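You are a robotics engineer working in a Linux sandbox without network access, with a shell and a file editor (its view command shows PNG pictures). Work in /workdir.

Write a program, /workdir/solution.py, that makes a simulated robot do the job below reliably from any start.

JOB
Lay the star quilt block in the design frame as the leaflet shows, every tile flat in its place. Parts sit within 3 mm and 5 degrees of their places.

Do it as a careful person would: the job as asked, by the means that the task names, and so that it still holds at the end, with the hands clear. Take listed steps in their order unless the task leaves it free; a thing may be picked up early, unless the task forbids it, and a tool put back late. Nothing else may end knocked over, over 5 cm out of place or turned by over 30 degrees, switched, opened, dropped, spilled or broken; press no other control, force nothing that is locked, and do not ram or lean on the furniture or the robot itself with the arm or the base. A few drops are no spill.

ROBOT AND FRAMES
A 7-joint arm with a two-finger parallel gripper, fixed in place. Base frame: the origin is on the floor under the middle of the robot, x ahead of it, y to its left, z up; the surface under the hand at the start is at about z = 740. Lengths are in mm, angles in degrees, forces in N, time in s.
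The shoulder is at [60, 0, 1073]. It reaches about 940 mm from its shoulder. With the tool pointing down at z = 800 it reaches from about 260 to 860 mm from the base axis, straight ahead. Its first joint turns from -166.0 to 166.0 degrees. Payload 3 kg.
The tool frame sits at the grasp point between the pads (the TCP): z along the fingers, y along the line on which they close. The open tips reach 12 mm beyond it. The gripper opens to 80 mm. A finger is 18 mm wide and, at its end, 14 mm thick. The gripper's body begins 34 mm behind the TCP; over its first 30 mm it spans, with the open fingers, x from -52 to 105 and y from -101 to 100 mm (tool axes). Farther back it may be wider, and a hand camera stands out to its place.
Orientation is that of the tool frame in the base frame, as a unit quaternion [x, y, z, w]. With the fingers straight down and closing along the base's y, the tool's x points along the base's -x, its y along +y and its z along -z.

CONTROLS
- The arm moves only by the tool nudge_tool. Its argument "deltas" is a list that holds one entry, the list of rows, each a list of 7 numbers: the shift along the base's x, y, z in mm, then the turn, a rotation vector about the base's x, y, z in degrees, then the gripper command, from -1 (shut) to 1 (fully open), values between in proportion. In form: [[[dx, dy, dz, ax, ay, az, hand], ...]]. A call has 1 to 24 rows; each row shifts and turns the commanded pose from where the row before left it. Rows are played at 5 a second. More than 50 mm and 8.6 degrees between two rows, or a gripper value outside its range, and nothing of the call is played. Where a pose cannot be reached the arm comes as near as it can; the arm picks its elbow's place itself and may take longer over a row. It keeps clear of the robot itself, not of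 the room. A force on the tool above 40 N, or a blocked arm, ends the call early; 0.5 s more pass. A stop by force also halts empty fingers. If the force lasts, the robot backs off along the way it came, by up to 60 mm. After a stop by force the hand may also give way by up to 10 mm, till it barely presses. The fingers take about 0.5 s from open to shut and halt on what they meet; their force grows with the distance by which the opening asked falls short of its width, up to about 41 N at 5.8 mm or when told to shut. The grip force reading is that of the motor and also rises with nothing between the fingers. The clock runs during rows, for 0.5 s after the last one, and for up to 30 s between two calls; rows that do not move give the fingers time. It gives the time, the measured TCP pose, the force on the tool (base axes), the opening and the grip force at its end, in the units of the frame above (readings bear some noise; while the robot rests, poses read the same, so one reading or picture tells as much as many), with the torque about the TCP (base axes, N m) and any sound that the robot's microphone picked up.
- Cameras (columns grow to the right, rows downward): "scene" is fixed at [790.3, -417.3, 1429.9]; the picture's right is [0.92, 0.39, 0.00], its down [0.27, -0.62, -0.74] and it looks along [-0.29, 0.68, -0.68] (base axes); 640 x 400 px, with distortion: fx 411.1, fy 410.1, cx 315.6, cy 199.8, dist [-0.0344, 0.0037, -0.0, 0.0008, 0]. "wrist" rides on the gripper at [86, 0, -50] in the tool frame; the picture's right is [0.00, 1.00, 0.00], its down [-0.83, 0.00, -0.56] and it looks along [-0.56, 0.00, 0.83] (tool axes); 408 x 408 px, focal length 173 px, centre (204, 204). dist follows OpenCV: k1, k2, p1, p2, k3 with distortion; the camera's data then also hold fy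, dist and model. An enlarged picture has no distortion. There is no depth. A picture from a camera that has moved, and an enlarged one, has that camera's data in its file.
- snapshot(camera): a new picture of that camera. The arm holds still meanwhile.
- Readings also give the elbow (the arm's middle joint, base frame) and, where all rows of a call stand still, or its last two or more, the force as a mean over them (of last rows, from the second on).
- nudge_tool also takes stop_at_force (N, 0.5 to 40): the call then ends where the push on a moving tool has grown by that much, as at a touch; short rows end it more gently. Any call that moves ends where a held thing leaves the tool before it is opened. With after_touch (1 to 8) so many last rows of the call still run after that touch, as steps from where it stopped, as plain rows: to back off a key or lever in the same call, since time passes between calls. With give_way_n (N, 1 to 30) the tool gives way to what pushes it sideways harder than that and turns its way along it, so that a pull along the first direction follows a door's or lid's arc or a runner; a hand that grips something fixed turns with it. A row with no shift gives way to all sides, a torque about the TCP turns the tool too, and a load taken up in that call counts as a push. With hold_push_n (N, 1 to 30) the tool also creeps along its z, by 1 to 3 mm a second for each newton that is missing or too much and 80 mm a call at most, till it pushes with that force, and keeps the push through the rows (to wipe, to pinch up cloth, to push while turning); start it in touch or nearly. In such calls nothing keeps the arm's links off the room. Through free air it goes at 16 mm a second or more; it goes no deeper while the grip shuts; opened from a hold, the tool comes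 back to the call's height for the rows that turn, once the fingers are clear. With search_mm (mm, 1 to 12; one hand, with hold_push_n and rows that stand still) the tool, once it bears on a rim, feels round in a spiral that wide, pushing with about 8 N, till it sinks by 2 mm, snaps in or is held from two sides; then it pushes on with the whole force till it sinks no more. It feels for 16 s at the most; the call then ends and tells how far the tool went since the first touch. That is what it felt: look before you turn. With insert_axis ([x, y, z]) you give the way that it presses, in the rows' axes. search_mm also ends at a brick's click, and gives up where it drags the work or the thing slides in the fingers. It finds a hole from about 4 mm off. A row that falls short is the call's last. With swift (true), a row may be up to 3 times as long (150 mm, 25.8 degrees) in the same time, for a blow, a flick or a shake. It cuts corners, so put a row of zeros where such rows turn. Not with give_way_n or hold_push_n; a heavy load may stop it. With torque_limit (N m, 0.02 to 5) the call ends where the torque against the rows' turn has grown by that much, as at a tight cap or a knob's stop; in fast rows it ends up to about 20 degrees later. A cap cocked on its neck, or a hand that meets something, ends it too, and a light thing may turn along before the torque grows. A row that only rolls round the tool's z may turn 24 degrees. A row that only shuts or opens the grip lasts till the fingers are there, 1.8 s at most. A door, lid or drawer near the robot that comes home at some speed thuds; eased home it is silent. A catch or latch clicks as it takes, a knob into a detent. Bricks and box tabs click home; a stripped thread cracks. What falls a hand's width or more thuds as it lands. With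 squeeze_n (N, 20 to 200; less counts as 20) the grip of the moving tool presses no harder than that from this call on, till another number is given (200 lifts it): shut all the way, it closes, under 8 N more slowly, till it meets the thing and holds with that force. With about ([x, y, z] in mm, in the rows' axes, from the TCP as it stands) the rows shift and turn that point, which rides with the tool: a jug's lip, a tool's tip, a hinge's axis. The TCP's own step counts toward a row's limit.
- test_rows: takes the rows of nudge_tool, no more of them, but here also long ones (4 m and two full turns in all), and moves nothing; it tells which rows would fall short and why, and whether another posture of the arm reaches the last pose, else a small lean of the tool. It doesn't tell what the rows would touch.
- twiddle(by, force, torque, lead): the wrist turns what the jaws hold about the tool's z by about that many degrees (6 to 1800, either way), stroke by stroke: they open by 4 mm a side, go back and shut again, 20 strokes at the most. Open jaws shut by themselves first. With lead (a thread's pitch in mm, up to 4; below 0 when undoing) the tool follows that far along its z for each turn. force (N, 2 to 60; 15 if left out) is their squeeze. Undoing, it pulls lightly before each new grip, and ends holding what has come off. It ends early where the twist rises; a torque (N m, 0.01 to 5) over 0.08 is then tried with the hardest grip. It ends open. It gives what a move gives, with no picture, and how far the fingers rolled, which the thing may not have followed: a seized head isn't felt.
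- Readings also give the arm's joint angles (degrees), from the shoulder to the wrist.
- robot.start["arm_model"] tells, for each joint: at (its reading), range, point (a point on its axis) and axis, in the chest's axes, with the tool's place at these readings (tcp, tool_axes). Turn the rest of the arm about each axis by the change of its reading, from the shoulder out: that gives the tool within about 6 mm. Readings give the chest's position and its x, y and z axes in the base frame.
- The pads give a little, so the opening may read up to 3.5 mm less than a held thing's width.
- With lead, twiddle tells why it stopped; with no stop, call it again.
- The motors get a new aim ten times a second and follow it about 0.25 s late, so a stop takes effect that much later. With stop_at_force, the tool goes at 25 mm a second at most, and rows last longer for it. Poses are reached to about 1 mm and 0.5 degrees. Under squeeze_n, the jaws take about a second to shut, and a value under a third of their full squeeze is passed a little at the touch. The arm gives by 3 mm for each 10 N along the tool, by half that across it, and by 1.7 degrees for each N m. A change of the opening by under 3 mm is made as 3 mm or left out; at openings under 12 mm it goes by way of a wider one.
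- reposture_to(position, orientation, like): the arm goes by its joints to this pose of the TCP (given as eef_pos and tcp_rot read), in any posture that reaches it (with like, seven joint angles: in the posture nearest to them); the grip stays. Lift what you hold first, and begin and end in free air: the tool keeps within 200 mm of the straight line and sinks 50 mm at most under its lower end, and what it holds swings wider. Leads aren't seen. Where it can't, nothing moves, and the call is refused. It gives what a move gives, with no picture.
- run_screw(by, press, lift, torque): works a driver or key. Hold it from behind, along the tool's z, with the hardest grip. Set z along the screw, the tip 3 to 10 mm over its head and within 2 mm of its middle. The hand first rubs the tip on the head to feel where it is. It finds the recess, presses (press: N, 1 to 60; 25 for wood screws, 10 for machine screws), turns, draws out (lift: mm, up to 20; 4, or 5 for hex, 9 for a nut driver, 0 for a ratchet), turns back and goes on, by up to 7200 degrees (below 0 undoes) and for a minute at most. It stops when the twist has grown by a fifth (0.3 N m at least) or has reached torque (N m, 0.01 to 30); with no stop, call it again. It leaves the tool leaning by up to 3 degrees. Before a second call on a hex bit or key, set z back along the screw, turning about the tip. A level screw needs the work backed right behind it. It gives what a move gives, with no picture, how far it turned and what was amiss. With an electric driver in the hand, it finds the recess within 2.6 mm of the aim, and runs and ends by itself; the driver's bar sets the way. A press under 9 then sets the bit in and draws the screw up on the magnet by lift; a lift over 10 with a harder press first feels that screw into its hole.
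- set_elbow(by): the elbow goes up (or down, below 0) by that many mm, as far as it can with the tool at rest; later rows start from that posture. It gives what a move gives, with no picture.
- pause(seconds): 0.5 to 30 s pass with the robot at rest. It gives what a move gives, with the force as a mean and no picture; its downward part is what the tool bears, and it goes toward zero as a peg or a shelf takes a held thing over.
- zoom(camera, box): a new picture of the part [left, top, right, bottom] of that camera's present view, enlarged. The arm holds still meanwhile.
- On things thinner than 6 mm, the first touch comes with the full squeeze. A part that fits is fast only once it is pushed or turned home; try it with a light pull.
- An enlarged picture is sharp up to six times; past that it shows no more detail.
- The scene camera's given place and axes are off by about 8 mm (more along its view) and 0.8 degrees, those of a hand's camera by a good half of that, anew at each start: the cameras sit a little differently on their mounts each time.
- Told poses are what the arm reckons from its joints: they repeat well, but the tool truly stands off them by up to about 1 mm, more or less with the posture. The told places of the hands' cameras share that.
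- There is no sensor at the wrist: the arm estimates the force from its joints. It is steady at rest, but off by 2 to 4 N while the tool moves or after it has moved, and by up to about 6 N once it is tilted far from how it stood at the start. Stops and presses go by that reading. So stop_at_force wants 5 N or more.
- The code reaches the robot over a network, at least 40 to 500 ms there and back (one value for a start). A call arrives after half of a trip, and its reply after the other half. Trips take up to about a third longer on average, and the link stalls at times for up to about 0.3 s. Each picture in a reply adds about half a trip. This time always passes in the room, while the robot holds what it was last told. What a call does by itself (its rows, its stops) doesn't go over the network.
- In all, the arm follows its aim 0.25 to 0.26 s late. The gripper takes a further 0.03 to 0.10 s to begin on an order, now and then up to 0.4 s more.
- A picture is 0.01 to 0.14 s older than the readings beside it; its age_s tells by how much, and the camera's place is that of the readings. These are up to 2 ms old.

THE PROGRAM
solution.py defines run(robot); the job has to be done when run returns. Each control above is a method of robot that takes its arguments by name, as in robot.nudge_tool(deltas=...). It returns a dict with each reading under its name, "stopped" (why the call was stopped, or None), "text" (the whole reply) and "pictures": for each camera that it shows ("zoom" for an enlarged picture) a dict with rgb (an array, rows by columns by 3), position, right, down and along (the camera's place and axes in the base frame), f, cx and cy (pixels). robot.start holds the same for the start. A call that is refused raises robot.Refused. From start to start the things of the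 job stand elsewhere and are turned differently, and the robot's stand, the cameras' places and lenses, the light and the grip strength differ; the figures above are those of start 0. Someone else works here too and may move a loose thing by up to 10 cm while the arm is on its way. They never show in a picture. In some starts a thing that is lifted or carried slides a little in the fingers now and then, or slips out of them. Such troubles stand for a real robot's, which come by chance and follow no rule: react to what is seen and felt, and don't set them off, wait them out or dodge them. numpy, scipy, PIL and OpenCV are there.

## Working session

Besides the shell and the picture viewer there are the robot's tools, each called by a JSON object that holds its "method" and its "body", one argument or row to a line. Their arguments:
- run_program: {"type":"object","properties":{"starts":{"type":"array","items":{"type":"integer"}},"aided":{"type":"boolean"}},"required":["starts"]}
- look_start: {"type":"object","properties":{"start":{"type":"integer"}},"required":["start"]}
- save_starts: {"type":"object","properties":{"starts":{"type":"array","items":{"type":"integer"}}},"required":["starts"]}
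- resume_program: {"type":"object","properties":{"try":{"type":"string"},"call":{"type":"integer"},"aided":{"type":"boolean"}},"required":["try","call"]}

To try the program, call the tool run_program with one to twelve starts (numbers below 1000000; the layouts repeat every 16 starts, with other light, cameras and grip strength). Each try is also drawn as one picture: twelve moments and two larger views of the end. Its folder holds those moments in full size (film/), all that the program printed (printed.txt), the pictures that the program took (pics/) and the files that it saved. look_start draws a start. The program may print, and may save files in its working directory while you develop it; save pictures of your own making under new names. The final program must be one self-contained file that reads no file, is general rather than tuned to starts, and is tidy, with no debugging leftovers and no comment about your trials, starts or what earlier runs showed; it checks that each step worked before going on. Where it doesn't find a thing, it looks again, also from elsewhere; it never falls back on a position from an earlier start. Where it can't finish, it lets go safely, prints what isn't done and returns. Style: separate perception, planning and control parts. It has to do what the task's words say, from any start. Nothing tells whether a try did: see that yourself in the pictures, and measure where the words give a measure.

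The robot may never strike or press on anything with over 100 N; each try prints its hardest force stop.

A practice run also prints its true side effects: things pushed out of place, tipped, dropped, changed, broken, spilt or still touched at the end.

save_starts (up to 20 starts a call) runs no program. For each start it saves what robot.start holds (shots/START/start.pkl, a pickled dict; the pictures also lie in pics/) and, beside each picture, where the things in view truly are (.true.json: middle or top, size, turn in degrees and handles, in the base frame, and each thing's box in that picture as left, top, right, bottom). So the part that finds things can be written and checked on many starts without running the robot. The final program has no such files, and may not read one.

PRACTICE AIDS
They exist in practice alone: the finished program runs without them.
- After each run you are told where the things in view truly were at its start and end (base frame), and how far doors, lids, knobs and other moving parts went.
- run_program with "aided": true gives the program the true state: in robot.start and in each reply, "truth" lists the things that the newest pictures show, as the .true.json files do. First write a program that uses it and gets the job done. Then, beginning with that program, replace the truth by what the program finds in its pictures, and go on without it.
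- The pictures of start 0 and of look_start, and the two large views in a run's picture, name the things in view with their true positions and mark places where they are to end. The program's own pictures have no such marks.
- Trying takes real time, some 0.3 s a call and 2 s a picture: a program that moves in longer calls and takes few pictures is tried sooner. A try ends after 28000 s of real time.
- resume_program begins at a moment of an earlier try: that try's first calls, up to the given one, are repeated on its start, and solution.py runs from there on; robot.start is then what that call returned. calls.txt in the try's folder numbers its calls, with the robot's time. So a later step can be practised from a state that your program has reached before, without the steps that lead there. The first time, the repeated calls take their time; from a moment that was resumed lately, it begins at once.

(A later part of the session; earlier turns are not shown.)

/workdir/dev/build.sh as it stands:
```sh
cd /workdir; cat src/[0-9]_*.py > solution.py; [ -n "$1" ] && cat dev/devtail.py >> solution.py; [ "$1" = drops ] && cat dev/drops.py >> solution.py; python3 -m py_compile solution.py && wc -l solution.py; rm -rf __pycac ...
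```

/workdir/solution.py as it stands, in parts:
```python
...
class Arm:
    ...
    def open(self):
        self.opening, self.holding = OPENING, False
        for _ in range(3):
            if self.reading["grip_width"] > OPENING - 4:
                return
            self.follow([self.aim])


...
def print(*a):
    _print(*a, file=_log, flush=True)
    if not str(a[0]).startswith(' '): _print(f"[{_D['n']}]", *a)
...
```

```bash
cd /workdir && cat src/4_control.py
```

```text
# ----------------------------------------------------------------------------------------------
# Control
# ----------------------------------------------------------------------------------------------

TOUCH = 8.0
KNOB_WIDTHS = (8.5, 15.5)
LOW_HOVER = PLATE + 3.5


class Trouble(Exception):
    """A step that did not work."""


class Arm:
    """Plays paths of poses, and keeps track of the commanded pose, from which the rows count."""

    def __init__(self, robot):
        self.robot, self.reading = robot, robot.start
        self.bias = np.zeros(3)
        self.aim = self.pose
        self.opening, self.holding = OPENING, False

    @property
    def pose(self):
        return make_pose(self.bias + self.reading["eef_pos"],
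                         Rotation.from_quat(self.reading["tcp_rot"]).as_matrix())

    def set_bias(self, bias):
        self.aim, self.bias = shifted(self.aim, *(bias - self.bias)), bias

    def has_knob(self):
        return KNOB_WIDTHS[0] < self.reading["grip_width"] < KNOB_WIDTHS[1]

    def follow(self, poses, **options):
        """Whether the hand got to the end of the path."""
        for first in range(0, len(poses), 24):
            path = [self.aim, *poses[first:first + 24]]
            rows = [[*(b[:3, 3] - a[:3, 3]).tolist(), *six_of(b @ inverse(a))[3:].tolist(),
                     self.opening / 40 - 1] for a, b in zip(path, path[1:])]
            self.reading = self.robot.nudge_tool(deltas=[rows], **options)
            arrived = self.track(path)
            if self.holding and not self.has_knob():
                self.holding = False
                raise Trouble("the tile slipped out of the fingers")
            if not arrived:
                return False
        return True

    def track(self, path):
        pose, stopped = self.pose, bool(self.reading["stopped"])
        aim = path[-1]
        if stopped:
            aim = min(path, key=lambda step: np.linalg.norm(step[:3, 3] - pose[:3, 3]))
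            aim = shifted(aim, z=pose[2, 3] - aim[2, 3])
        offset = six_of(inverse(aim) @ pose)
        close = np.linalg.norm(offset[:3]) < 4 and np.linalg.norm(offset[3:]) < 2
        self.aim = aim @ motion(0.2 * offset) if close else pose
        return close and not stopped

    def move(self, poses):
        if not self.follow(poses):
            raise Trouble("the hand did not get where it was sent")

    def rise_to(self, z):
        if z > self.aim[2, 3] + 3:
            self.move(between(self.aim, shifted(self.aim, z=z - self.aim[2, 3]), 25))

    def lower(self, goal, step):
        """Feels its way down to a pose; gives the height above it at which the hand ends."""
        for _ in range(2):
            arrived = self.follow(between(self.aim, goal, step), stop_at_force=TOUCH)
            if arrived or self.pose[2, 3] - goal[2, 3] < 1.5:
                break
        return self.pose[2, 3] - goal[2, 3]

    def shut(self):
        self.opening = 0.0
        self.follow([self.aim])
        self.holding = self.has_knob()
        if not self.holding:
            raise Trouble("the fingers did not shut on a knob")

    def open(self):
        self.opening, self.holding = OPENING, False
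        for _ in range(3):
            if self.reading["grip_width"] > OPENING - 4:
                return
            self.follow([self.aim])


class Job:
    """Surveys the table, lays the tiles step by step and checks the block."""

    def __init__(self, robot):
        self.arm, self.world = Arm(robot), World()
        self.eyes = Eyes(robot, self.arm)
        self.hold = self.first_hold = self.first_print = None

    def run(self):
        self.survey()
        for _ in range(3):
            for kind in STEPS:
                self.lay_all(kind)
            if self.inspect():
                return
        raise Trouble("the block does not pass its check")

    # Getting about

    def go(self, goal, tile=None):
        planner = Planner(self.world, tile)
        self.arm.move(planner.route(self.arm.aim, goal, upright=not self.arm.holding))

    def clear(self):
        """Lifts the hand to where it, and what it may hold, passes over the tiles."""
        below = KNOB_TOP
        if self.hold is not None:
            below = max(below, self.arm.aim[2, 3] - (self.arm.aim @ self.hold)[2, 3])
        self.arm.rise_to(Planner(self.world).carry_height() + below)

    def views_from_afar(self):
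        """Pictures of both cameras, with the hand at one high viewpoint after another."""
        yield self.eyes.look("scene")
        middle = bearing_of(self.arm.aim if self.world.frame is None else self.world.frame)
        for bearing in middle + np.array([0, -30, -55, 30, 55]):
            self.go(tool_pose(polar(560, bearing, TABLE + 295), bearing + 180))
            yield self.eyes.look("wrist")
            yield self.eyes.look("scene")

    def views_of(self, place):
        """Pictures of the hand's camera of one place, from one side after another."""
        self.clear()
        for viewpoint in Planner(self.world).viewpoints(place):
            self.go(viewpoint)
            yield self.eyes.look()

    # Surveying

    def survey(self):
        for camera, picture in self.eyes.robot.start["pictures"].items():
            self.eyes.view(camera, picture)
        self.seek_frame()
        self.calibrate_cameras()
        for view in self.views_from_afar():
            mirrored = self.note_leaflet(view)
            if mirrored is not None:
                self.world.slots = star_slots(mirrored)
                self.note_tiles(view)
                return
        raise Trouble("the leaflet can't be read")

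    def seek_frame(self):
        for view in self.views_from_afar():
            if self.note_frame(view):
                if self.world.leaflet is None:
                    self.note_leaflet(view)
                return
        raise Trouble("the design frame is not to be seen")

    def note_frame(self, view):
        """Takes the frame's rough pose from a view, keeping the way round that it is counted."""
        found, known = find_frame(view), self.world.frame
        if found is not None:
            quarters = 0 if known is None else round((yaw_of(known) - yaw_of(found)) / 90)
            self.world.frame = found @ flat(0, 0, 0, 90 * quarters)
        return found is not None

    def note_leaflet(self, view):
        """Takes the leaflet's pose from a view; gives whether its star is mirrored, or None."""
        for leaflet in find_leaflet(view, self.world.frame):
            read = read_diagram(view, leaflet)
            if read is not None:
                self.world.leaflet = leaflet @ flat(read[1][0], 0, 0)
                return read[0]
        return None

    def calibrate_cameras(self):
        """Finds how the cameras truly sit, from views of the empty frame."""
        world, eyes = self.world, self.eyes
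        for _ in range(3):
            views, outlines = [], []
            for inward, aside, height, turn in ((20, 0, 175, 180), (0, 25, 130, 110),
                                                (15, 0, 85, 180), (10, -25, 140, 250)):
                bearing = bearing_of(world.frame)
                position = transform(flat(*world.frame[:3, 3], bearing), [-inward, aside, height])
                self.go(tool_pose(position, bearing + turn))
                view = eyes.look()
                if self.note_frame(view) or views:
                    views.append(view)
                    outlines.append(world.frame)
            if len(views) >= 3:
                correction, fit = calibrate(views, outlines, world.frame, WRIST_DOUBT)
                if fit.share > 0.75:
                    eyes.corrections["wrist"], world.frame = correction, fit.pose
                    break
            self.seek_frame()
        else:
            raise Trouble("the hand's camera can't be calibrated on the frame")
        bearing = bearing_of(world.frame)
        self.go(tool_pose(polar(400, bearing, TABLE + 260), bearing + 200))
        for view in self.views_from_afar():
            outline = find_frame(view) if view.tool is None else None
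            if outline is not None:
                correction, fit = calibrate([view], [outline], world.frame, SCENE_DOUBT)
                if fit.share > 0.6:
                    eyes.corrections["scene"] = correction
                    return

    def note_tiles(self, view):
        """Brings the list of loose tiles and the map of bare mat up to date with a view."""
        world = self.world
        world.bare |= view.shows_mat(SPOTS, 50) > 0.95
        world.tiles = [tile for tile in world.tiles if view.shows_mat(tile.pose[:2, 3], 12) < 0.8]
        bounds = view.mat_bounds(40)
        for kind in STEPS if bounds else ():
            for pose in find_tiles(view, kind, bounds, [leaflet_solid(world.leaflet)]):
                known = any(apart(tile.pose, pose) < 35 for tile in world.loose(kind))
                if not known and world.off_frame(pose[:3, 3]) > 10 and radius_of(pose) < 1000:
                    world.tiles.append(world.sighting(kind, pose))

    def note_strays(self, view, kind):
        """Adds to the list what may be a tile that lies in the frame or on other tiles."""
        world = self.world
        others = [pose for other, pose in world.placed() if other is kind]
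        bounds = world.frame[:2, 3] - 600, world.frame[:2, 3] + 600
        poses = [flat(*spot[:2], TABLE + FRAME_FLOOR) for spot in stray_blobs(
            view, kind, bounds, others, [leaflet_solid(world.leaflet)])[0]]
        strays = [world.sighting(kind, pose) for pose in poses if world.off_frame(pose[:3, 3]) < 30
                  or any(apart(pose, tile.pose) < 70 for tile in world.tiles)]
        world.tiles += sorted(strays, key=lambda tile: tile.failures)[:1]

    def measure_frame(self, view, solids):
        """Refines the frame's pose as seen from here; gives whether it was where it was thought."""
        world = self.world
        fit = fit_frame([view], world.frame, (0.7, 0.7, 0.2, 0.1, 0.1, 0.2), (3, 1.5), solids)
        if fit.share > 0.6 or fit.count + 8 > fit.count / max(fit.share, 0.01):
            world.frame = flat(*fit.pose[:2, 3], TABLE, yaw_of(fit.pose))
            return True
        self.arm.rise_to(TABLE + 150)
        view = self.eyes.look()
        if not self.note_frame(view):
            self.seek_frame()
            return False
        fit = fit_frame([view], world.frame, (6, 6, 0.2, 0.1, 0.1, 3), (9, 4, 1.5), world.solids())
        world.frame = flat(*fit.pose[:2, 3], TABLE, yaw_of(fit.pose))
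        return False

    # Laying

    def lay_all(self, kind):
        """One step of the leaflet."""
        world = self.world
        tries = 8 + 4 * len(world.empty_slots(kind))
        while world.empty_slots(kind):
            if tries == 0:
                raise Trouble(f"a {kind.name} tile can't be laid")
            tries -= 1
            tile = self.choose(kind)
            try:
                while tile in world.tiles:
                    self.shift(tile)
            except Trouble as trouble:
                print(f"A {kind.name} tile needs another go: {trouble}.")
                tile.failures += 1
                self.recover(tile)
        world.tiles, world.searched = [tile for tile in world.tiles if tile.kind is not kind], []

    def choose(self, kind):
        """The loose tile to lay next; looks round until one shows that has given little trouble."""
        world = self.world
        for count, view in enumerate(self.views_from_afar()):
            self.note_tiles(view)
            missing = len(world.loose(kind)) < len(world.empty_slots(kind))
            if missing and count > (0 if world.searched else 4):
                self.note_strays(view, kind)
            if any(tile.failures < 2 + count for tile in world.loose(kind)):
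                break
        if not world.loose(kind):
            raise Trouble(f"no {kind.name} tile is to be seen")
        return min(world.loose(kind),
                   key=lambda tile: (tile.failures - 3 * (not tile.on_mat), -radius_of(tile.pose)))

    def shift(self, tile):
        """Takes a tile and puts it in a slot, or at a spot from which it can get there."""
        if not tile.on_mat:
            self.examine(tile)
            if self.accept(tile):
                return
        move = self.approach(tile)
        self.take(tile, move)
        self.put(tile, move)
        if move.slot is not None:
            self.check(tile)

    def approach(self, tile):
        """Goes over a tile until the camera finds it there; gives the move for it."""
        off = np.inf
        for _ in range(5):
            planner = Planner(self.world, tile)
            move = planner.plan(self.arm.aim)
            if move is None:
                raise Trouble("the hand can't get at it")
            above = planner.raised(move.grip, tile.pose)
            if off < 12 and np.linalg.norm(six_of(inverse(self.arm.aim) @ above)[3:]) < 14:
                return move
            self.go(above, tile)
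            before = tile.pose
            off = apart(before, tile.pose) if self.locate(tile) else np.inf
        raise Trouble("it does not stay where it was seen")

    def locate(self, tile):
        """Measures a loose tile anew; gives whether that could be done from where the hand is."""
        view = self.eyes.look()
        if tile.on_mat:
            fit = locate_lying(view, tile.kind, tile.pose, self.world.like(tile))
        else:
            fit = fit_tile([self.eyes.close_up(view, tile.kind, tile.pose)], tile.kind, tile.pose,
                           SETTLED, (3, 1.5, 1), self.world.knobs_round(tile.pose))
        if convincing(fit):
            tile.pose = fit.pose
        else:
            self.examine(tile)
        return convincing(fit)

    def examine(self, tile):
        """Finds a tile near where it is thought to be, however it lies, from two sides or more."""
        world, kind = self.world, tile.kind
        others, views, guesses = world.like(tile), [], []
        for wide in self.views_of(tile.pose):
            bounds = tile.pose[:2, 3] - 220, tile.pose[:2, 3] + 220
            spots, shown = stray_blobs(wide, kind, bounds, others, [leaflet_solid(world.leaflet)])
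            if not spots:
                continue
            spot = min(spots, key=lambda spot: apart(flat(*spot), tile.pose))
            found = guess_tumbled(wide, kind, spot, shown)
            if found:
                guesses += found
                views.append(self.eyes.close_up(wide, kind, *found))
            if len(views) > 1:
                fit = locate_tumbled(views, kind, guesses, others, world.knobs_round(guesses[0]))
                if fit is not None:
                    tile.pose = fit.pose
                    return
        world.searched.append(tile.pose)
        world.tiles.remove(tile)
        raise Trouble("it is not where it was seen")

    def take(self, tile, move):
        arm = self.arm
        arm.move(between(arm.aim, shifted(move.grip, z=20)))
        if arm.lower(move.grip, 5.0) > 4:
            raise Trouble("the fingers met something on their way down")
        arm.shut()
        view = self.eyes.look()
        centred = tile.pose.copy()
        centred[:3, 3] -= view.tool[:3, 1] * (inverse(view.tool) @ tile.pose)[1, 3]
        view = self.eyes.close_up(view, tile.kind, centred)
        fit = refit_tile([view], tile.kind, centred, GRIPPED)
        held = fit.pose if convincing(fit) else centred
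        self.hold = self.first_hold = inverse(view.tool) @ held
        self.first_print = cloth_print(view, tile.kind, held)
        arm.move(between(arm.aim, Planner(self.world, tile).raised(arm.aim, tile.pose), 25))

    def measure_hold(self, tile, wide):
        """Notes how the tile now sits in the fingers, and makes sure that they still hold it."""
        held = wide.tool @ self.hold
        view = self.eyes.close_up(wide, tile.kind, held, shifted(held, z=-12))
        fit = refit_held(view, tile.kind, held, self.first_print)
        if convincing(fit):
            self.hold = inverse(view.tool) @ fit.pose
        slide = inverse(self.first_hold) @ self.hold
        if slide[2, 3] < -6.5 or slope_of(slide) > 5 or (fit is None and tile.failures < 2):
            raise Trouble("it has slid too far in the fingers")

    def put(self, tile, move):
        """Carries the held tile over its goal, lines it up, and lowers it until it lies there."""
        arm, world = self.arm, self.world

        def target():
            tool = world.goal(move) @ inverse(self.hold)
            if Planner(world, tile).strain(tool, slack=4.0) == np.inf:
                raise Trouble("the hand can't bring it to its place as it is held")
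            return tool

        low, landings = False, 0
        for _ in range(12):
            tool = target()
            if low:
                arm.lower(shifted(tool, z=LOW_HOVER), 5.0)
            else:
                self.clear()
                self.go(Planner(world, tile).raised(tool, world.goal(move)), tile)
            view = self.eyes.look()
            self.measure_hold(tile, view)
            solids = [*world.solids(tile), *tile_solids(tile.kind, view.tool @ self.hold)]
            steady = move.slot is None or self.measure_frame(view, solids)
            change = six_of(inverse(tool) @ target())
            off = max(np.linalg.norm(change[:3]), np.linalg.norm(change[3:]))
            if not steady or off > 4:
                low = False
            elif not low:
                low = True
            elif off < 1.5:
                landings += 1
                if arm.lower(shifted(target(), z=-0.3), 2.5) < 1.9 or landings == 3:
                    break
                arm.rise_to(tool[2, 3] + LOW_HOVER)
        else:
            raise Trouble("it can't be lined up with its place")
        tile.pose = arm.pose @ self.hold
        self.let_go()

    def let_go(self):
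        self.hold = None
        self.arm.open()
        self.clear()

    def set_down(self, tile):
        """Puts the held tile on the nearest bare mat, so that it can be taken afresh."""
        arm, planner = self.arm, Planner(self.world, tile)
        self.clear()
        held = arm.aim @ self.hold
        for spot in planner.free_spots(held):
            level = flat(*spot, yaw_of(held)) @ inverse(self.hold)
            kept = shifted(arm.aim, *(spot - held[:3, 3]))
            tools = [tool for tool in (level, kept) if planner.strain(tool) < np.inf]
            if tools:
                self.go(planner.raised(tools[0], flat(*spot)), tile)
                arm.lower(tools[0], 4.0)
                break
        else:
            arm.lower(shifted(arm.aim, z=TABLE - held[2, 3]), 4.0)
        tile.pose = arm.pose @ self.hold
        self.let_go()

    def recover(self, tile):
        """Leaves the hand empty and clear, and notes where a tile that it had may be."""
        if self.arm.holding:
            try:
                self.set_down(tile)
            except Trouble:
                self.arm.holding = False
        if self.hold is not None:
            fallen = self.arm.pose @ self.hold
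            tile.pose = flat(*fallen[:2, 3], TABLE + FRAME_FLOOR, yaw_of(fallen))
        self.let_go()

    # Checking

    def fit_laid(self, wide, kind, pose):
        view = self.eyes.close_up(wide, kind, pose)
        return refit_tile([view], kind, pose, LAID, self.world.knobs_round(pose))

    def accept(self, tile):
        """Counts a tile as laid if it lies flat in an empty slot; gives whether it does."""
        for slot in self.world.empty_slots(tile.kind):
            if lies_in(self.world.frame @ slot.pose, tile.kind, tile.pose):
                slot.filled = True
                self.world.tiles.remove(tile)
                return True
        return False

    def check(self, tile):
        view = self.eyes.look()
        self.measure_frame(view, self.world.solids())
        fit = self.fit_laid(view, tile.kind, tile.pose)
        if convincing(fit):
            tile.pose = fit.pose
        if not (convincing(fit) and self.accept(tile)):
            raise Trouble("it does not seem to lie flat in its place")

    def inspect(self):
        """Looks over the whole block; tiles that are out of place count as loose again."""
        world, doubtful = self.world, list(self.world.slots)
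        for view in self.views_of(world.frame):
            if not self.measure_frame(view, world.solids()):
                continue
            for slot in list(doubtful):
                place = world.frame @ slot.pose
                fit = self.fit_laid(view, slot.kind, place)
                if convincing(fit) and lies_in(place, slot.kind, fit.pose):
                    doubtful.remove(slot)
            if not doubtful:
                return True
        for slot in doubtful:
            slot.filled = False
            world.tiles.append(Tile(slot.kind, world.frame @ slot.pose))
        return False

    def finish(self):
        """Lets go of anything still held, and draws the hand back from the work."""
        arm = self.arm
        if arm.holding:
            arm.lower(shifted(arm.aim, z=TABLE + KNOB_TOP - arm.aim[2, 3]), 4.0)
        self.let_go()
        arm.rise_to(TABLE + 150)
        bearing = bearing_of(arm.aim)
        self.go(tool_pose(polar(430, bearing, TABLE + 260), heading_of(arm.aim)))


def run(robot):
    job = Job(robot)
    for part in (job.run, job.finish):
        try:
            part()
        except (Trouble, robot.Refused) as trouble:
            print(f"Stopped: {trouble}.")
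    missing = [slot.kind.name for slot in job.world.slots if not slot.filled]
    if missing or not job.world.slots:
        print("Not done: tiles still to lay:", ", ".join(missing) or "all")
    else:
        print("The star quilt block is laid.")
```

```bash
cd /workdir && sh dev/build.sh drops && cat dev/devtail.py
```

```text
1733 solution.py


# ---- dev logging ----
import pickle as _pk, time as _tm, traceback as _tb
np.set_printoptions(precision=2, suppress=True, linewidth=200)
_log = open('log.txt', 'w'); _print = print
def print(*a):
    _print(*a, file=_log, flush=True)
    if not str(a[0]).startswith(' '): _print(f"[{_D['n']}]", *a)
_D = dict(n=0, truth=None, fits=[], pic=None)
def _tp(t):
    P = flat(t['centre'][0], t['centre'][1], t['foot_top_z'][0], t['yaw'])
    return P @ flat(-12.2, -12.2, 0) if 'triangle' in t['name'] else P
class _R:
    def __init__(s, r): s.r = r; s.start = r.start; s.Refused = r.Refused
    def __getattr__(s, k):
        def f(**a):
            _D['n'] += 1
            o = getattr(s.r, k)(**a)
            if o.get('truth'): _D['truth'] = o['truth']
            if k == 'nudge_tool':
                d = np.sum(a['deltas'][0], axis=0)
                print(f"  #{_D['n']} {o['clock']} rows {len(a['deltas'][0])} d", d[:3].round(1), 'at', o['eef_pos'], 'F', o['wrist_force'], 'w', o['grip_width'], 'q', np.round(o['joint angles']).astype(int), o['stopped'] or '', *[l for l in o['text'].split('\n') if 'sound' in l or 'short' in l])
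            else: _D['pic'] = _D['n']
            return o
        return f
_view0 = Eyes.view
def _view(s, c, p):
    v = _view0(s, c, p); v.n = _D['n']; v.cam = c; v.gains = s.gains[c]; return v
Eyes.view = _view
def _vd(v): return dict(n=v.n, cam=v.cam, corr=v.correction, gains=v.gains, tool=v.tool, covers=v.covers)
def _wrap(name, show):
    f0 = globals()[name]
    def f(*a, **k):
        t = _tm.process_time(); o = f0(*a, **k)
        try: show(o, _tm.process_time() - t, *a, **k)
        except Exception: _tb.print_exc()
        return o
    globals()[name] = f
def _truth_err(kind, pose):
    c = [t for t in _D['truth'] or [] if t['name'].startswith(kind.name)]
    if not c: return ''
    t = min(c, key=lambda t: apart(_tp(t), pose)); P = _tp(t)
    return f"| truth off {(pose[:3, 3] - P[:3, 3]).round(1)} {wrap(yaw_of(pose) - yaw_of(P), kind.period):.1f} tilt {t['tilt']}"
def _s_refit(o, t, views, kind, guess, spread, solids=(), **k):
    print(f"    refit@{views[0].n} {kind.name} sp{spread[0]} d", six_of(inverse(guess) @ o.pose), o.count, f"{o.share:.2f} z {o.pose[2, 3]:.1f} sl {slope_of(o.pose):.1f} {t:.1f}s", _truth_err(kind, o.pose))
    _D['fits'].append(dict(what='tile', view=_vd(views[0]), kind=kind.name, guess=guess, spread=spread, solids=list(solids), pose=o.pose, count=o.count, share=o.share, truth=_D['truth']))
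_wrap('refit_tile', _s_refit)
def _s_frame(o, t, views, guess, spread, reaches, solids=()):
    if spread[0] == 20: return
    print(f"    frame@{views[0].n} d", six_of(inverse(guess) @ o.pose), o.count, f"{o.share:.2f}", 'at', six_of(o.pose)[[0, 1, 5]])
    _D['fits'].append(dict(what='frame', view=_vd(views[0]), guess=guess, spread=spread, solids=list(solids), pose=o.pose, count=o.count, share=o.share, truth=_D['truth']))
_wrap('fit_frame', _s_frame)
_wrap('calibrate', lambda o, t, *a: print('    calib', six_of(o[0]), six_of(o[1].pose)[[0, 1, 5]], o[1].count, round(o[1].share, 2)))
_wrap('locate_lying', lambda o, t, view, kind, near, *a: print(f'    locate@{view.n}' if o is not None and apart(o.pose, near) < 20 else f'MOVED@{view.n} from {near[:2, 3].round()}', None if o is None else six_of(o.pose), f'{t:.1f}s'))
def _s_tumbled(o, t, views, kind, guesses, others, solids):
    print(f'tumbled@{[v.n for v in views]}', None if o is None else f'{six_of(o.pose)} sl {slope_of(o.pose):.1f} {o.count} {o.share:.2f} ' + _truth_err(kind, o.pose), f'{t:.1f}s')
    _D['fits'].append(dict(what='tumbled', view=_vd(views[0]), views=[_vd(v) for v in views], kind=kind.name, guesses=guesses, others=others, solids=solids, pose=o and o.pose, truth=_D['truth']))
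_wrap('locate_tumbled', _s_tumbled)
_mh0 = Job.measure_hold
def _mh(s, tile, *a):
    h = s.hold
    try: return _mh0(s, tile, *a)
    finally:
        d = six_of(inverse(h) @ s.hold)
        if np.abs(d).max() > 1.3: print('SLID', tile.kind.name, d.round(1))
def _s_held(o, t, view, kind, held, first):
    if o is None: print(f'held@{view.n} none'); return
    print(f"    held@{view.n} {kind.name} d", six_of(inverse(held) @ o.pose), o.count, f"{o.share:.2f} like {likeness(cloth_print(view, kind, o.pose), first):.2f} {t:.1f}s", _truth_err(kind, o.pose))
    _D['fits'].append(dict(what='tile', view=_vd(view), kind=kind.name, guess=held, spread=FIXED, solids=[], pose=o.pose, count=o.count, share=o.share, truth=_D['truth']))
_wrap('refit_held', _s_held)
Job.measure_hold = _mh
_plan0 = Planner.plan
def _plan(s, hand):
    t = _tm.process_time(); m = _plan0(s, hand)
    if m is None: print('   plan none', six_of(s.tile.pose))
    else:
        tool = s.world.goal(m) @ inverse(s.tile.pose) @ m.grip
        print(f"   plan {s.tile.kind.name} at", six_of(s.tile.pose)[[0, 1, 5]], f"r {radius_of(m.grip):.0f} roll {heading_of(m.grip) - bearing_of(m.grip):.0f} tilt {slope_of(m.grip):.0f} strain {s.strain(m.grip):.1f} ->", 'spot' if m.slot is None else f'slot {s.world.slots.index(m.slot)}', tool[:2, 3].round(), f"roll {heading_of(tool) - bearing_of(tool):.0f} strain {s.strain(tool):.1f} {_tm.process_time() - t:.1f}s")
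    return m
Planner.plan = _plan
_nt0 = Job.note_tiles
def _nt(s, view):
    t = _tm.process_time(); _nt0(s, view)
    print(f'   tiles@{view.n}', *[f"{t.kind.name[0]}({t.pose[0, 3]:.0f},{t.pose[1, 3]:.0f})" + '!' * t.failures for t in s.world.tiles], f'{_tm.process_time() - t:.1f}s')
    _D['fits'].append(dict(what='tiles', view=_vd(view), frame=s.world.frame, leaflet=s.world.leaflet, truth=_D['truth']))
Job.note_tiles = _nt
_lg0 = Job.let_go
def _lg(s):
    if s.hold is not None: print('   release; in frame', six_of(inverse(s.world.frame) @ s.arm.pose @ s.hold), 'bias', *s.arm.bias.round(1).astype(str))
    _lg0(s)
Job.let_go = _lg
_run0 = run
def run(robot):
    t = _tm.time()
    try: _run0(_R(robot))
    finally:
        _pk.dump(_D['fits'], open('fits.pkl', 'wb')); print('real time', round(_tm.time() - t))
```

{"method": "run_program", "body": {
  "starts": [200,17,210,211],
  "aided": true
}}

```text
start 200: the program ran to its end; ended at 540 s after 438 calls; force stops 0; side effects: none; picture: runs/016_start200/film.png
truly, at the start (base frame, mm): design frame middle [458.0, 552.0, 748.0], turned -44.0 degrees; yellow square tile middle [549.0, 393.0, 751.0], turned -58.0 degrees; red triangle tile middle [239.0, 504.0, 751.0], turned 37.0 degrees; red triangle tile middle [658.0, 494.0, 751.0], turned -83.0 degrees; red triangle tile middle [206.0, 751.0, 751.0], turned -165.0 degrees; red triangle tile middle [617.0, 255.0, 751.0], turned -111.0 degrees; cream triangle tile middle [328.0, 429.0, 751.0], turned 95.0 degrees; cream triangle tile middle [386.0, 726.0, 751.0], turned -170.0 degrees; cream triangle tile middle [327.0, 832.0, 751.0], turned 50.0 degrees; cream triangle tile middle [61.0, 773.0, 751.0], turned 55.0 degrees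; blue square tile middle [268.0, 644.0, 751.0], turned -135.0 degrees; blue square tile middle [484.0, 237.0, 751.0], turned 43.0 degrees; blue square tile middle [137.0, 625.0, 751.0], turned -78.0 degrees; blue square tile middle [781.0, 244.0, 751.0], turned 81.0 degrees
truly, at the end (base frame, mm): design frame middle [458.0, 552.0, 748.0], turned -44.0 degrees; yellow square tile middle [458.0, 552.0, 760.0], turned -44.0 degrees; red triangle tile middle [415.0, 592.0, 760.0], turned 46.0 degrees; red triangle tile middle [500.0, 510.0, 761.0], turned -134.0 degrees; red triangle tile middle [417.0, 509.0, 761.0], turned 136.0 degrees; red triangle tile middle [499.0, 595.0, 760.0], turned -44.0 degrees; cream triangle tile middle [501.0, 509.0, 760.0], turned 46.0 degrees; cream triangle tile middle [415.0, 594.0, 760.0], turned -134.0 degrees; cream triangle tile middle [416.0, 508.0, 761.0], turned -44.0 degrees; cream triangle tile middle [500.0, 596.0, 760.0], turned 136.0 degrees; blue square tile middle [459.0, 467.0, 761.0], turned -134.0 degrees; blue square tile middle [543.0, 553.0, 761.0], turned 136.0 degrees; blue square tile middle [457.0, 636.0, 761.0], turned -44.0 degrees; blue square tile middle [373.0, 551.0, 761.0], turned 46.0 degrees
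[84] SLID red [-0.9 -1.  -3.4 -5.7  5.3 -2.1]
[84] A red tile needs another go: it has slid too far in the fingers.
[131] STAGED frame belief off by [-4.95 44.28 18.17]
[148] A cream tile needs another go: the hand can't bring it to its place as it is held.
[163] STAGED cream in frame [ 18.  79. 178.] ([414.0, 601.0, 765.0], 5)
[163] A cream tile needs another go: staged drop.
[172] tumbled@[169, 172] [ 413.68  617.49  755.21   -2.18    4.94 -139.03] sl 4.2 186 0.84 | truth off [-1.2 -0.7  4.2] -1.1 tilt 5 8.1s
[249] STAGED cream in frame [45. 47. 79.] ([439.0, 624.0, 766.0], 10)
[249] A cream tile needs another go: staged drop.
[257] tumbled@[254, 257] [455.6  617.86 755.4   -4.81   9.76 124.59] sl 8.9 176 0.80 | truth off [-0.4 -3.4  7.4] -0.8 tilt 10 7.5s
[310] SLID blue [ 0.2 -0.5 -4.8 -0.5 -0.4  0.2]
[333] STAGED blue in frame [24. 95. -5.] ([383.0, 654.0, 761.0], 20)
[333] A blue tile needs another go: staged drop.
[341] tumbled@[338, 341] [ 385.25  649.49  750.55   10.96  -23.57 -137.52] sl 20.1 272 1.00 | truth off [ 2.2 -4.5 11.6] -0.0 tilt 20 4.8s
[373] STAGED blue in frame [ 10. -94.  -1.] ([543.0, 472.0, 763.0], 27)
[373] A blue tile needs another go: staged drop.
[381] tumbled@[378, 381] [537.81 473.65 753.2   25.48  11.26  43.33] sl 27.2 275 0.97 | truth off [-5.2  1.6 14.2] -0.6 tilt 27 5.9s
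[394] SLID blue [ 0.1 -2.3 -1.5 -5.4  0.1  6.1]
[394] A blue tile needs another go: it has slid too far in the fingers.
[438] The star quilt block is laid.
[438] real time 1392

start 17: the program ran to its end; ended at 523 s after 391 calls; force stops 0; side effects: none; picture: runs/016_start17/film.png
truly, at the start (base frame, mm): design frame middle [546.0, 484.0, 748.0], turned -56.0 degrees; yellow square tile middle [604.0, 270.0, 751.0], turned -9.0 degrees; red triangle tile middle [383.0, 386.0, 751.0], turned 31.0 degrees; red triangle tile middle [677.0, 349.0, 751.0], turned 3.0 degrees; red triangle tile middle [454.0, 733.0, 751.0], turned -59.0 degrees; red triangle tile middle [685.0, 203.0, 751.0], turned 164.0 degrees; cream triangle tile middle [523.0, 210.0, 751.0], turned 160.0 degrees; cream triangle tile middle [231.0, 555.0, 751.0], turned 87.0 degrees; cream triangle tile middle [358.0, 646.0, 751.0], turned 9.0 degrees; cream triangle tile middle [244.0, 685.0, 751.0], turned 133.0 degrees; blue square tile middle [313.0, 763.0, 751.0], turned 24.0 degrees; blue square tile middle [836.0, 292.0, 751.0], turned 116.0 degrees; blue square tile middle [291.0, 482.0, 751.0], turned 56.0 degrees; blue square tile middle [789.0, 115.0, 751.0], turned -35.0 degrees
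truly, at the end (base frame, mm): design frame middle [546.0, 484.0, 748.0], turned -56.0 degrees; yellow square tile middle [546.0, 484.0, 760.0], turned 34.0 degrees; red triangle tile middle [595.0, 518.0, 761.0], turned -56.0 degrees; red triangle tile middle [512.0, 532.0, 760.0], turned 35.0 degrees; red triangle tile middle [580.0, 435.0, 760.0], turned -146.0 degrees; red triangle tile middle [498.0, 450.0, 760.0], turned 124.0 degrees; cream triangle tile middle [597.0, 518.0, 761.0], turned 125.0 degrees; cream triangle tile middle [512.0, 534.0, 760.0], turned -146.0 degrees; cream triangle tile middle [580.0, 434.0, 761.0], turned 34.0 degrees; cream triangle tile middle [496.0, 450.0, 760.0], turned -56.0 degrees; blue square tile middle [531.0, 401.0, 761.0], turned 34.0 degrees; blue square tile middle [463.0, 499.0, 760.0], turned 124.0 degrees; blue square tile middle [630.0, 468.0, 761.0], turned 34.0 degrees; blue square tile middle [562.0, 567.0, 761.0], turned -146.0 degrees
[116] STAGED frame belief off by [22.11 55.94 14.06]
[132] STAGED cream in frame [-56.  42. -79.] ([490.0, 502.0, 769.0], 13)
[132] A cream tile needs another go: staged drop.
[140] tumbled@[137, 140] [475.88 499.21 753.82   9.57 -12.56 -24.57] sl 15.7 191 0.84 | truth off [2.2 2.8 5.8] 0.2 tilt 13 6.8s
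[193] SLID cream [-1.8 -1.8  1.8 -0.1  0.7 -0.3]
[242] STAGED blue in frame [-41.  22.  -1.] ([503.0, 477.0, 783.0], 0)
[242] A blue tile needs another go: staged drop.
[250] tumbled@[247, 250] [501.53 477.81 772.84   0.24   0.11  33.98] sl 0.3 213 0.98 | truth off [-1.5  0.8  0.8] -0.0 tilt 0 5.0s
[282] STAGED blue in frame [-50.  88.  -4.] ([445.0, 533.0, 768.0], 4)
[282] A blue tile needs another go: staged drop.
[290] tumbled@[287, 290] [ 444.54  533.5   757.      1.48   -4.95 -142.83] sl 3.9 246 0.82 | truth off [-0.5  0.5  3. ] 0.1 tilt 4 6.4s
[345] STAGED blue in frame [  35. -117.    7.] ([647.0, 395.0, 760.0], 18)
[345] A blue tile needs another go: staged drop.
[353] tumbled@[350, 353] [644.72 398.8  749.66  20.14 -10.93 127.25] sl 18.4 319 1.00 | truth off [-2.3  3.8 10.7] 0.7 tilt 18 6.8s
[391] The star quilt block is laid.
[391] real time 1337

start 210: the program ran to its end; ended at 522 s after 396 calls; force stops 0; side effects: none; picture: runs/016_start210/film.png
truly, at the start (base frame, mm): design frame middle [452.0, 426.0, 748.0], turned -53.0 degrees; yellow square tile middle [510.0, 237.0, 751.0], turned 143.0 degrees; red triangle tile middle [185.0, 623.0, 751.0], turned 122.0 degrees; red triangle tile middle [755.0, 335.0, 751.0], turned 69.0 degrees; red triangle tile middle [156.0, 734.0, 751.0], turned -104.0 degrees; red triangle tile middle [532.0, 133.0, 751.0], turned 161.0 degrees; cream triangle tile middle [673.0, 381.0, 751.0], turned -147.0 degrees; cream triangle tile middle [319.0, 755.0, 751.0], turned 169.0 degrees; cream triangle tile middle [258.0, 496.0, 751.0], turned -41.0 degrees; cream triangle tile middle [61.0, 636.0, 751.0], turned 0.0 degrees; blue square tile middle [410.0, 628.0, 751.0], turned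 -44.0 degrees; blue square tile middle [622.0, 223.0, 751.0], turned -147.0 degrees; blue square tile middle [294.0, 345.0, 751.0], turned -127.0 degrees; blue square tile middle [762.0, 83.0, 751.0], turned -109.0 degrees
truly, at the end (base frame, mm): design frame middle [452.0, 426.0, 748.0], turned -53.0 degrees; yellow square tile middle [452.0, 427.0, 760.0], turned 127.0 degrees; red triangle tile middle [404.0, 391.0, 760.0], turned 127.0 degrees; red triangle tile middle [416.0, 474.0, 760.0], turned 36.0 degrees; red triangle tile middle [488.0, 379.0, 760.0], turned -143.0 degrees; red triangle tile middle [500.0, 462.0, 760.0], turned -53.0 degrees; cream triangle tile middle [416.0, 475.0, 760.0], turned -144.0 degrees; cream triangle tile middle [501.0, 462.0, 760.0], turned 127.0 degrees; cream triangle tile middle [403.0, 391.0, 761.0], turned -53.0 degrees; cream triangle tile middle [488.0, 378.0, 761.0], turned 37.0 degrees; blue square tile middle [464.0, 510.0, 761.0], turned -53.0 degrees; blue square tile middle [368.0, 439.0, 761.0], turned -143.0 degrees; blue square tile middle [535.0, 414.0, 761.0], turned -143.0 degrees; blue square tile middle [439.0, 343.0, 761.0], turned -143.0 degrees
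[43] STAGED red in frame [-1. 30.  2.] ([431.0, 478.0, 764.0], 10)
[43] A red tile needs another go: staged drop.
[51] tumbled@[48, 51] [431.09 460.74 756.09  -9.28  -2.55  38.91] sl 9.4 172 0.78 | truth off [ 1.9 -0.1  8.1] -0.1 tilt 10 5.1s
[83] STAGED red in frame [  -6.   86. -169.] ([397.0, 477.0, 764.0], 10)
[83] A red tile needs another go: staged drop.
[91] tumbled@[88, 91] [ 399.05  495.19  756.03   -3.06   10.34 -143.68] sl 8.2 141 0.64 | truth off [-0.6  1.2  8. ] -0.0 tilt 10 5.9s
[153] STAGED frame belief off by [-45.63  57.88 -10.35]
[169] STAGED cream in frame [ -9. 108. 173.] ([369.0, 506.0, 762.0], 26)
[169] A cream tile needs another go: staged drop.
[177] tumbled@[174, 177] [ 371.25  520.27  747.6    15.86  -28.77 -122.61] sl 26.8 165 0.79 | truth off [ 5.3 -2.7  8.6] -0.2 tilt 26 7.3s
[208] STAGED cream in frame [-25. -43.  -2.] ([467.0, 386.0, 771.0], 14)
[208] A cream tile needs another go: staged drop.
[216] tumbled@[213, 216] [461.88 374.02 756.16  14.41  -3.31  26.05] sl 14.7 207 0.90 | truth off [0.5 4.3 6.2] -0.5 tilt 14 7.6s
[270] STAGED cream in frame [79. 65. 99.] ([459.0, 519.0, 764.0], 8)
[270] A cream tile needs another go: staged drop.
[278] tumbled@[275, 278] [477.61 522.13 755.26  -2.44 -10.51 138.94] sl 8.3 227 1.00 | truth off [1.4 1.9 7.3] 0.3 tilt 8 6.8s
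[396] The star quilt block is laid.
[396] real time 1319

start 211: the program ran to its end; ended at 563 s after 381 calls; force stops 0; side effects: none; picture: runs/016_start211/film.png
truly, at the start (base frame, mm): design frame middle [453.0, 437.0, 748.0], turned -122.0 degrees; yellow square tile middle [348.0, 292.0, 751.0], turned 51.0 degrees; red triangle tile middle [141.0, 455.0, 751.0], turned -36.0 degrees; red triangle tile middle [505.0, 218.0, 751.0], turned 178.0 degrees; red triangle tile middle [46.0, 771.0, 751.0], turned -153.0 degrees; red triangle tile middle [548.0, 62.0, 751.0], turned -160.0 degrees; cream triangle tile middle [717.0, 366.0, 751.0], turned 89.0 degrees; cream triangle tile middle [291.0, 723.0, 751.0], turned 135.0 degrees; cream triangle tile middle [142.0, 674.0, 751.0], turned 22.0 degrees; cream triangle tile middle [-2.0, 667.0, 751.0], turned 92.0 degrees; blue square tile middle [355.0, 624.0, 751.0], turned 130.0 degrees; blue square tile middle [272.0, 340.0, 751.0], turned 126.0 degrees; blue square tile middle [243.0, 501.0, 751.0], turned 174.0 degrees; blue square tile middle [664.0, 102.0, 751.0], turned -160.0 degrees
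truly, at the end (base frame, mm): design frame middle [453.0, 437.0, 748.0], turned -122.0 degrees; yellow square tile middle [453.0, 436.0, 760.0], turned 59.0 degrees; red triangle tile middle [402.0, 467.0, 761.0], turned 59.0 degrees; red triangle tile middle [421.0, 385.0, 760.0], turned 149.0 degrees; red triangle tile middle [504.0, 406.0, 760.0], turned -122.0 degrees; red triangle tile middle [484.0, 489.0, 760.0], turned -32.0 degrees; cream triangle tile middle [504.0, 406.0, 761.0], turned 59.0 degrees; cream triangle tile middle [401.0, 469.0, 761.0], turned -122.0 degrees; cream triangle tile middle [421.0, 385.0, 761.0], turned -32.0 degrees; cream triangle tile middle [484.0, 487.0, 760.0], turned 148.0 degrees; blue square tile middle [370.0, 417.0, 761.0], turned 148.0 degrees; blue square tile middle [535.0, 457.0, 761.0], turned 148.0 degrees; blue square tile middle [433.0, 520.0, 761.0], turned 148.0 degrees; blue square tile middle [473.0, 355.0, 761.0], turned -122.0 degrees
[15] MOVED@15 from [348. 290.] [365.18 233.93 740.11  -0.66   0.06  50.28] 0.4s
[46] SLID red [-0.5 -0.6 -5.3 -0.7  0.5 -0.7]
[118] STAGED frame belief off by [-4.95 44.28 18.17]
[135] A cream tile needs another go: the hand can't bring it to its place as it is held.
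[150] STAGED cream in frame [ -8. -83.   2.] ([509.0, 407.0, 769.0], 13)
[150] A cream tile needs another go: staged drop.
[158] tumbled@[155, 158] [509.72 391.92 754.79  12.82  -2.83  52.67] sl 12.7 200 0.85 | truth off [-1.1  2.1  6.8] 1.2 tilt 13 7.2s
[191] SLID cream [-0.  -0.  -0.2  0.  -0.   2.4]
[230] STAGED cream in frame [ 37.  -8. 126.] ([483.0, 445.0, 768.0], 0)
[230] A cream tile needs another go: staged drop.
[240] tumbled@[237, 240] [ 484.28  462.02  758.25   -0.63    1.01 -138.51] sl 0.9 153 0.75 | truth off [-0.2 -0.2  1.2] 1.5 tilt 0 6.9s
[296] SLID blue [-1.   0.2 -1.4  0.1 -0.1 -2. ]
[337] A blue tile needs another go: the tile slipped out of the fingers.
[345] tumbled@[342, 345] [630.55 149.   741.38   0.01  -0.21  25.41] sl 0.2 320 1.00 | truth off [-0.4 -0.   1.4] 1.4 tilt 0 6.0s
[381] The star quilt block is laid.
[381] real time 1425
```

```bash
cd /workdir && sh dev/build.sh && ls runs/016_start211 && head -c 600 runs/016_start211/printed.txt; python3 - <<'E'
import ast,re,collections
src=open('solution.py').read()
t=ast.parse(src)
names=set()
for n in ast.walk(t):
    if isinstance(n,(ast.FunctionDef,ast.ClassDef)): names.add(n.name)
for n in t.body:
    if isinstance(n,ast.Assign):
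        for x in ast.walk(n.targets[0]):
            if isinstance(x,ast.Name): names.add(x.id)
    if isinstance(n,(ast.Import,ast.ImportFrom)):
        for a in n.names: names.add(a.asname or a.name)
for k in sorted(names):
    if len(re.findall(r'\b'+k+r'\b',src))<2: print('unused',k)
print(max(len(l) for l in src.split('\n')))
E
python3 -m pyflakes solution.py 2>&1 | head; grep -n "truth\|open(" solution.py
```

```text
1606 solution.py
calls.txt
film
film.png
fits.pkl
log.txt
pics
printed.txt
solution.py
[15] MOVED@15 from [348. 290.] [365.18 233.93 740.11  -0.66   0.06  50.28] 0.4s
[46] SLID red [-0.5 -0.6 -5.3 -0.7  0.5 -0.7]
[118] STAGED frame belief off by [-4.95 44.28 18.17]
[135] A cream tile needs another go: the hand can't bring it to its place as it is held.
[150] STAGED cream in frame [ -8. -83.   2.] ([509.0, 407.0, 769.0], 13)
[150] A cream tile needs another go: staged drop.
[158] tumbled@[155, 158] [509.72 391.92 754.79  12.82  -2.83  52.67] sl 12.7 200 0.85 | truth off [-1.1  2.1  6.8] 1.2 tilt 13 7.2s
[191] SLID cream [-0.  -0.  -0.2  0.  -0.   2.4]
[230] STAGED cream in frame 100
python3.13: No module named pyflakes
1177:    def open(self):
1509:        self.arm.open()
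```

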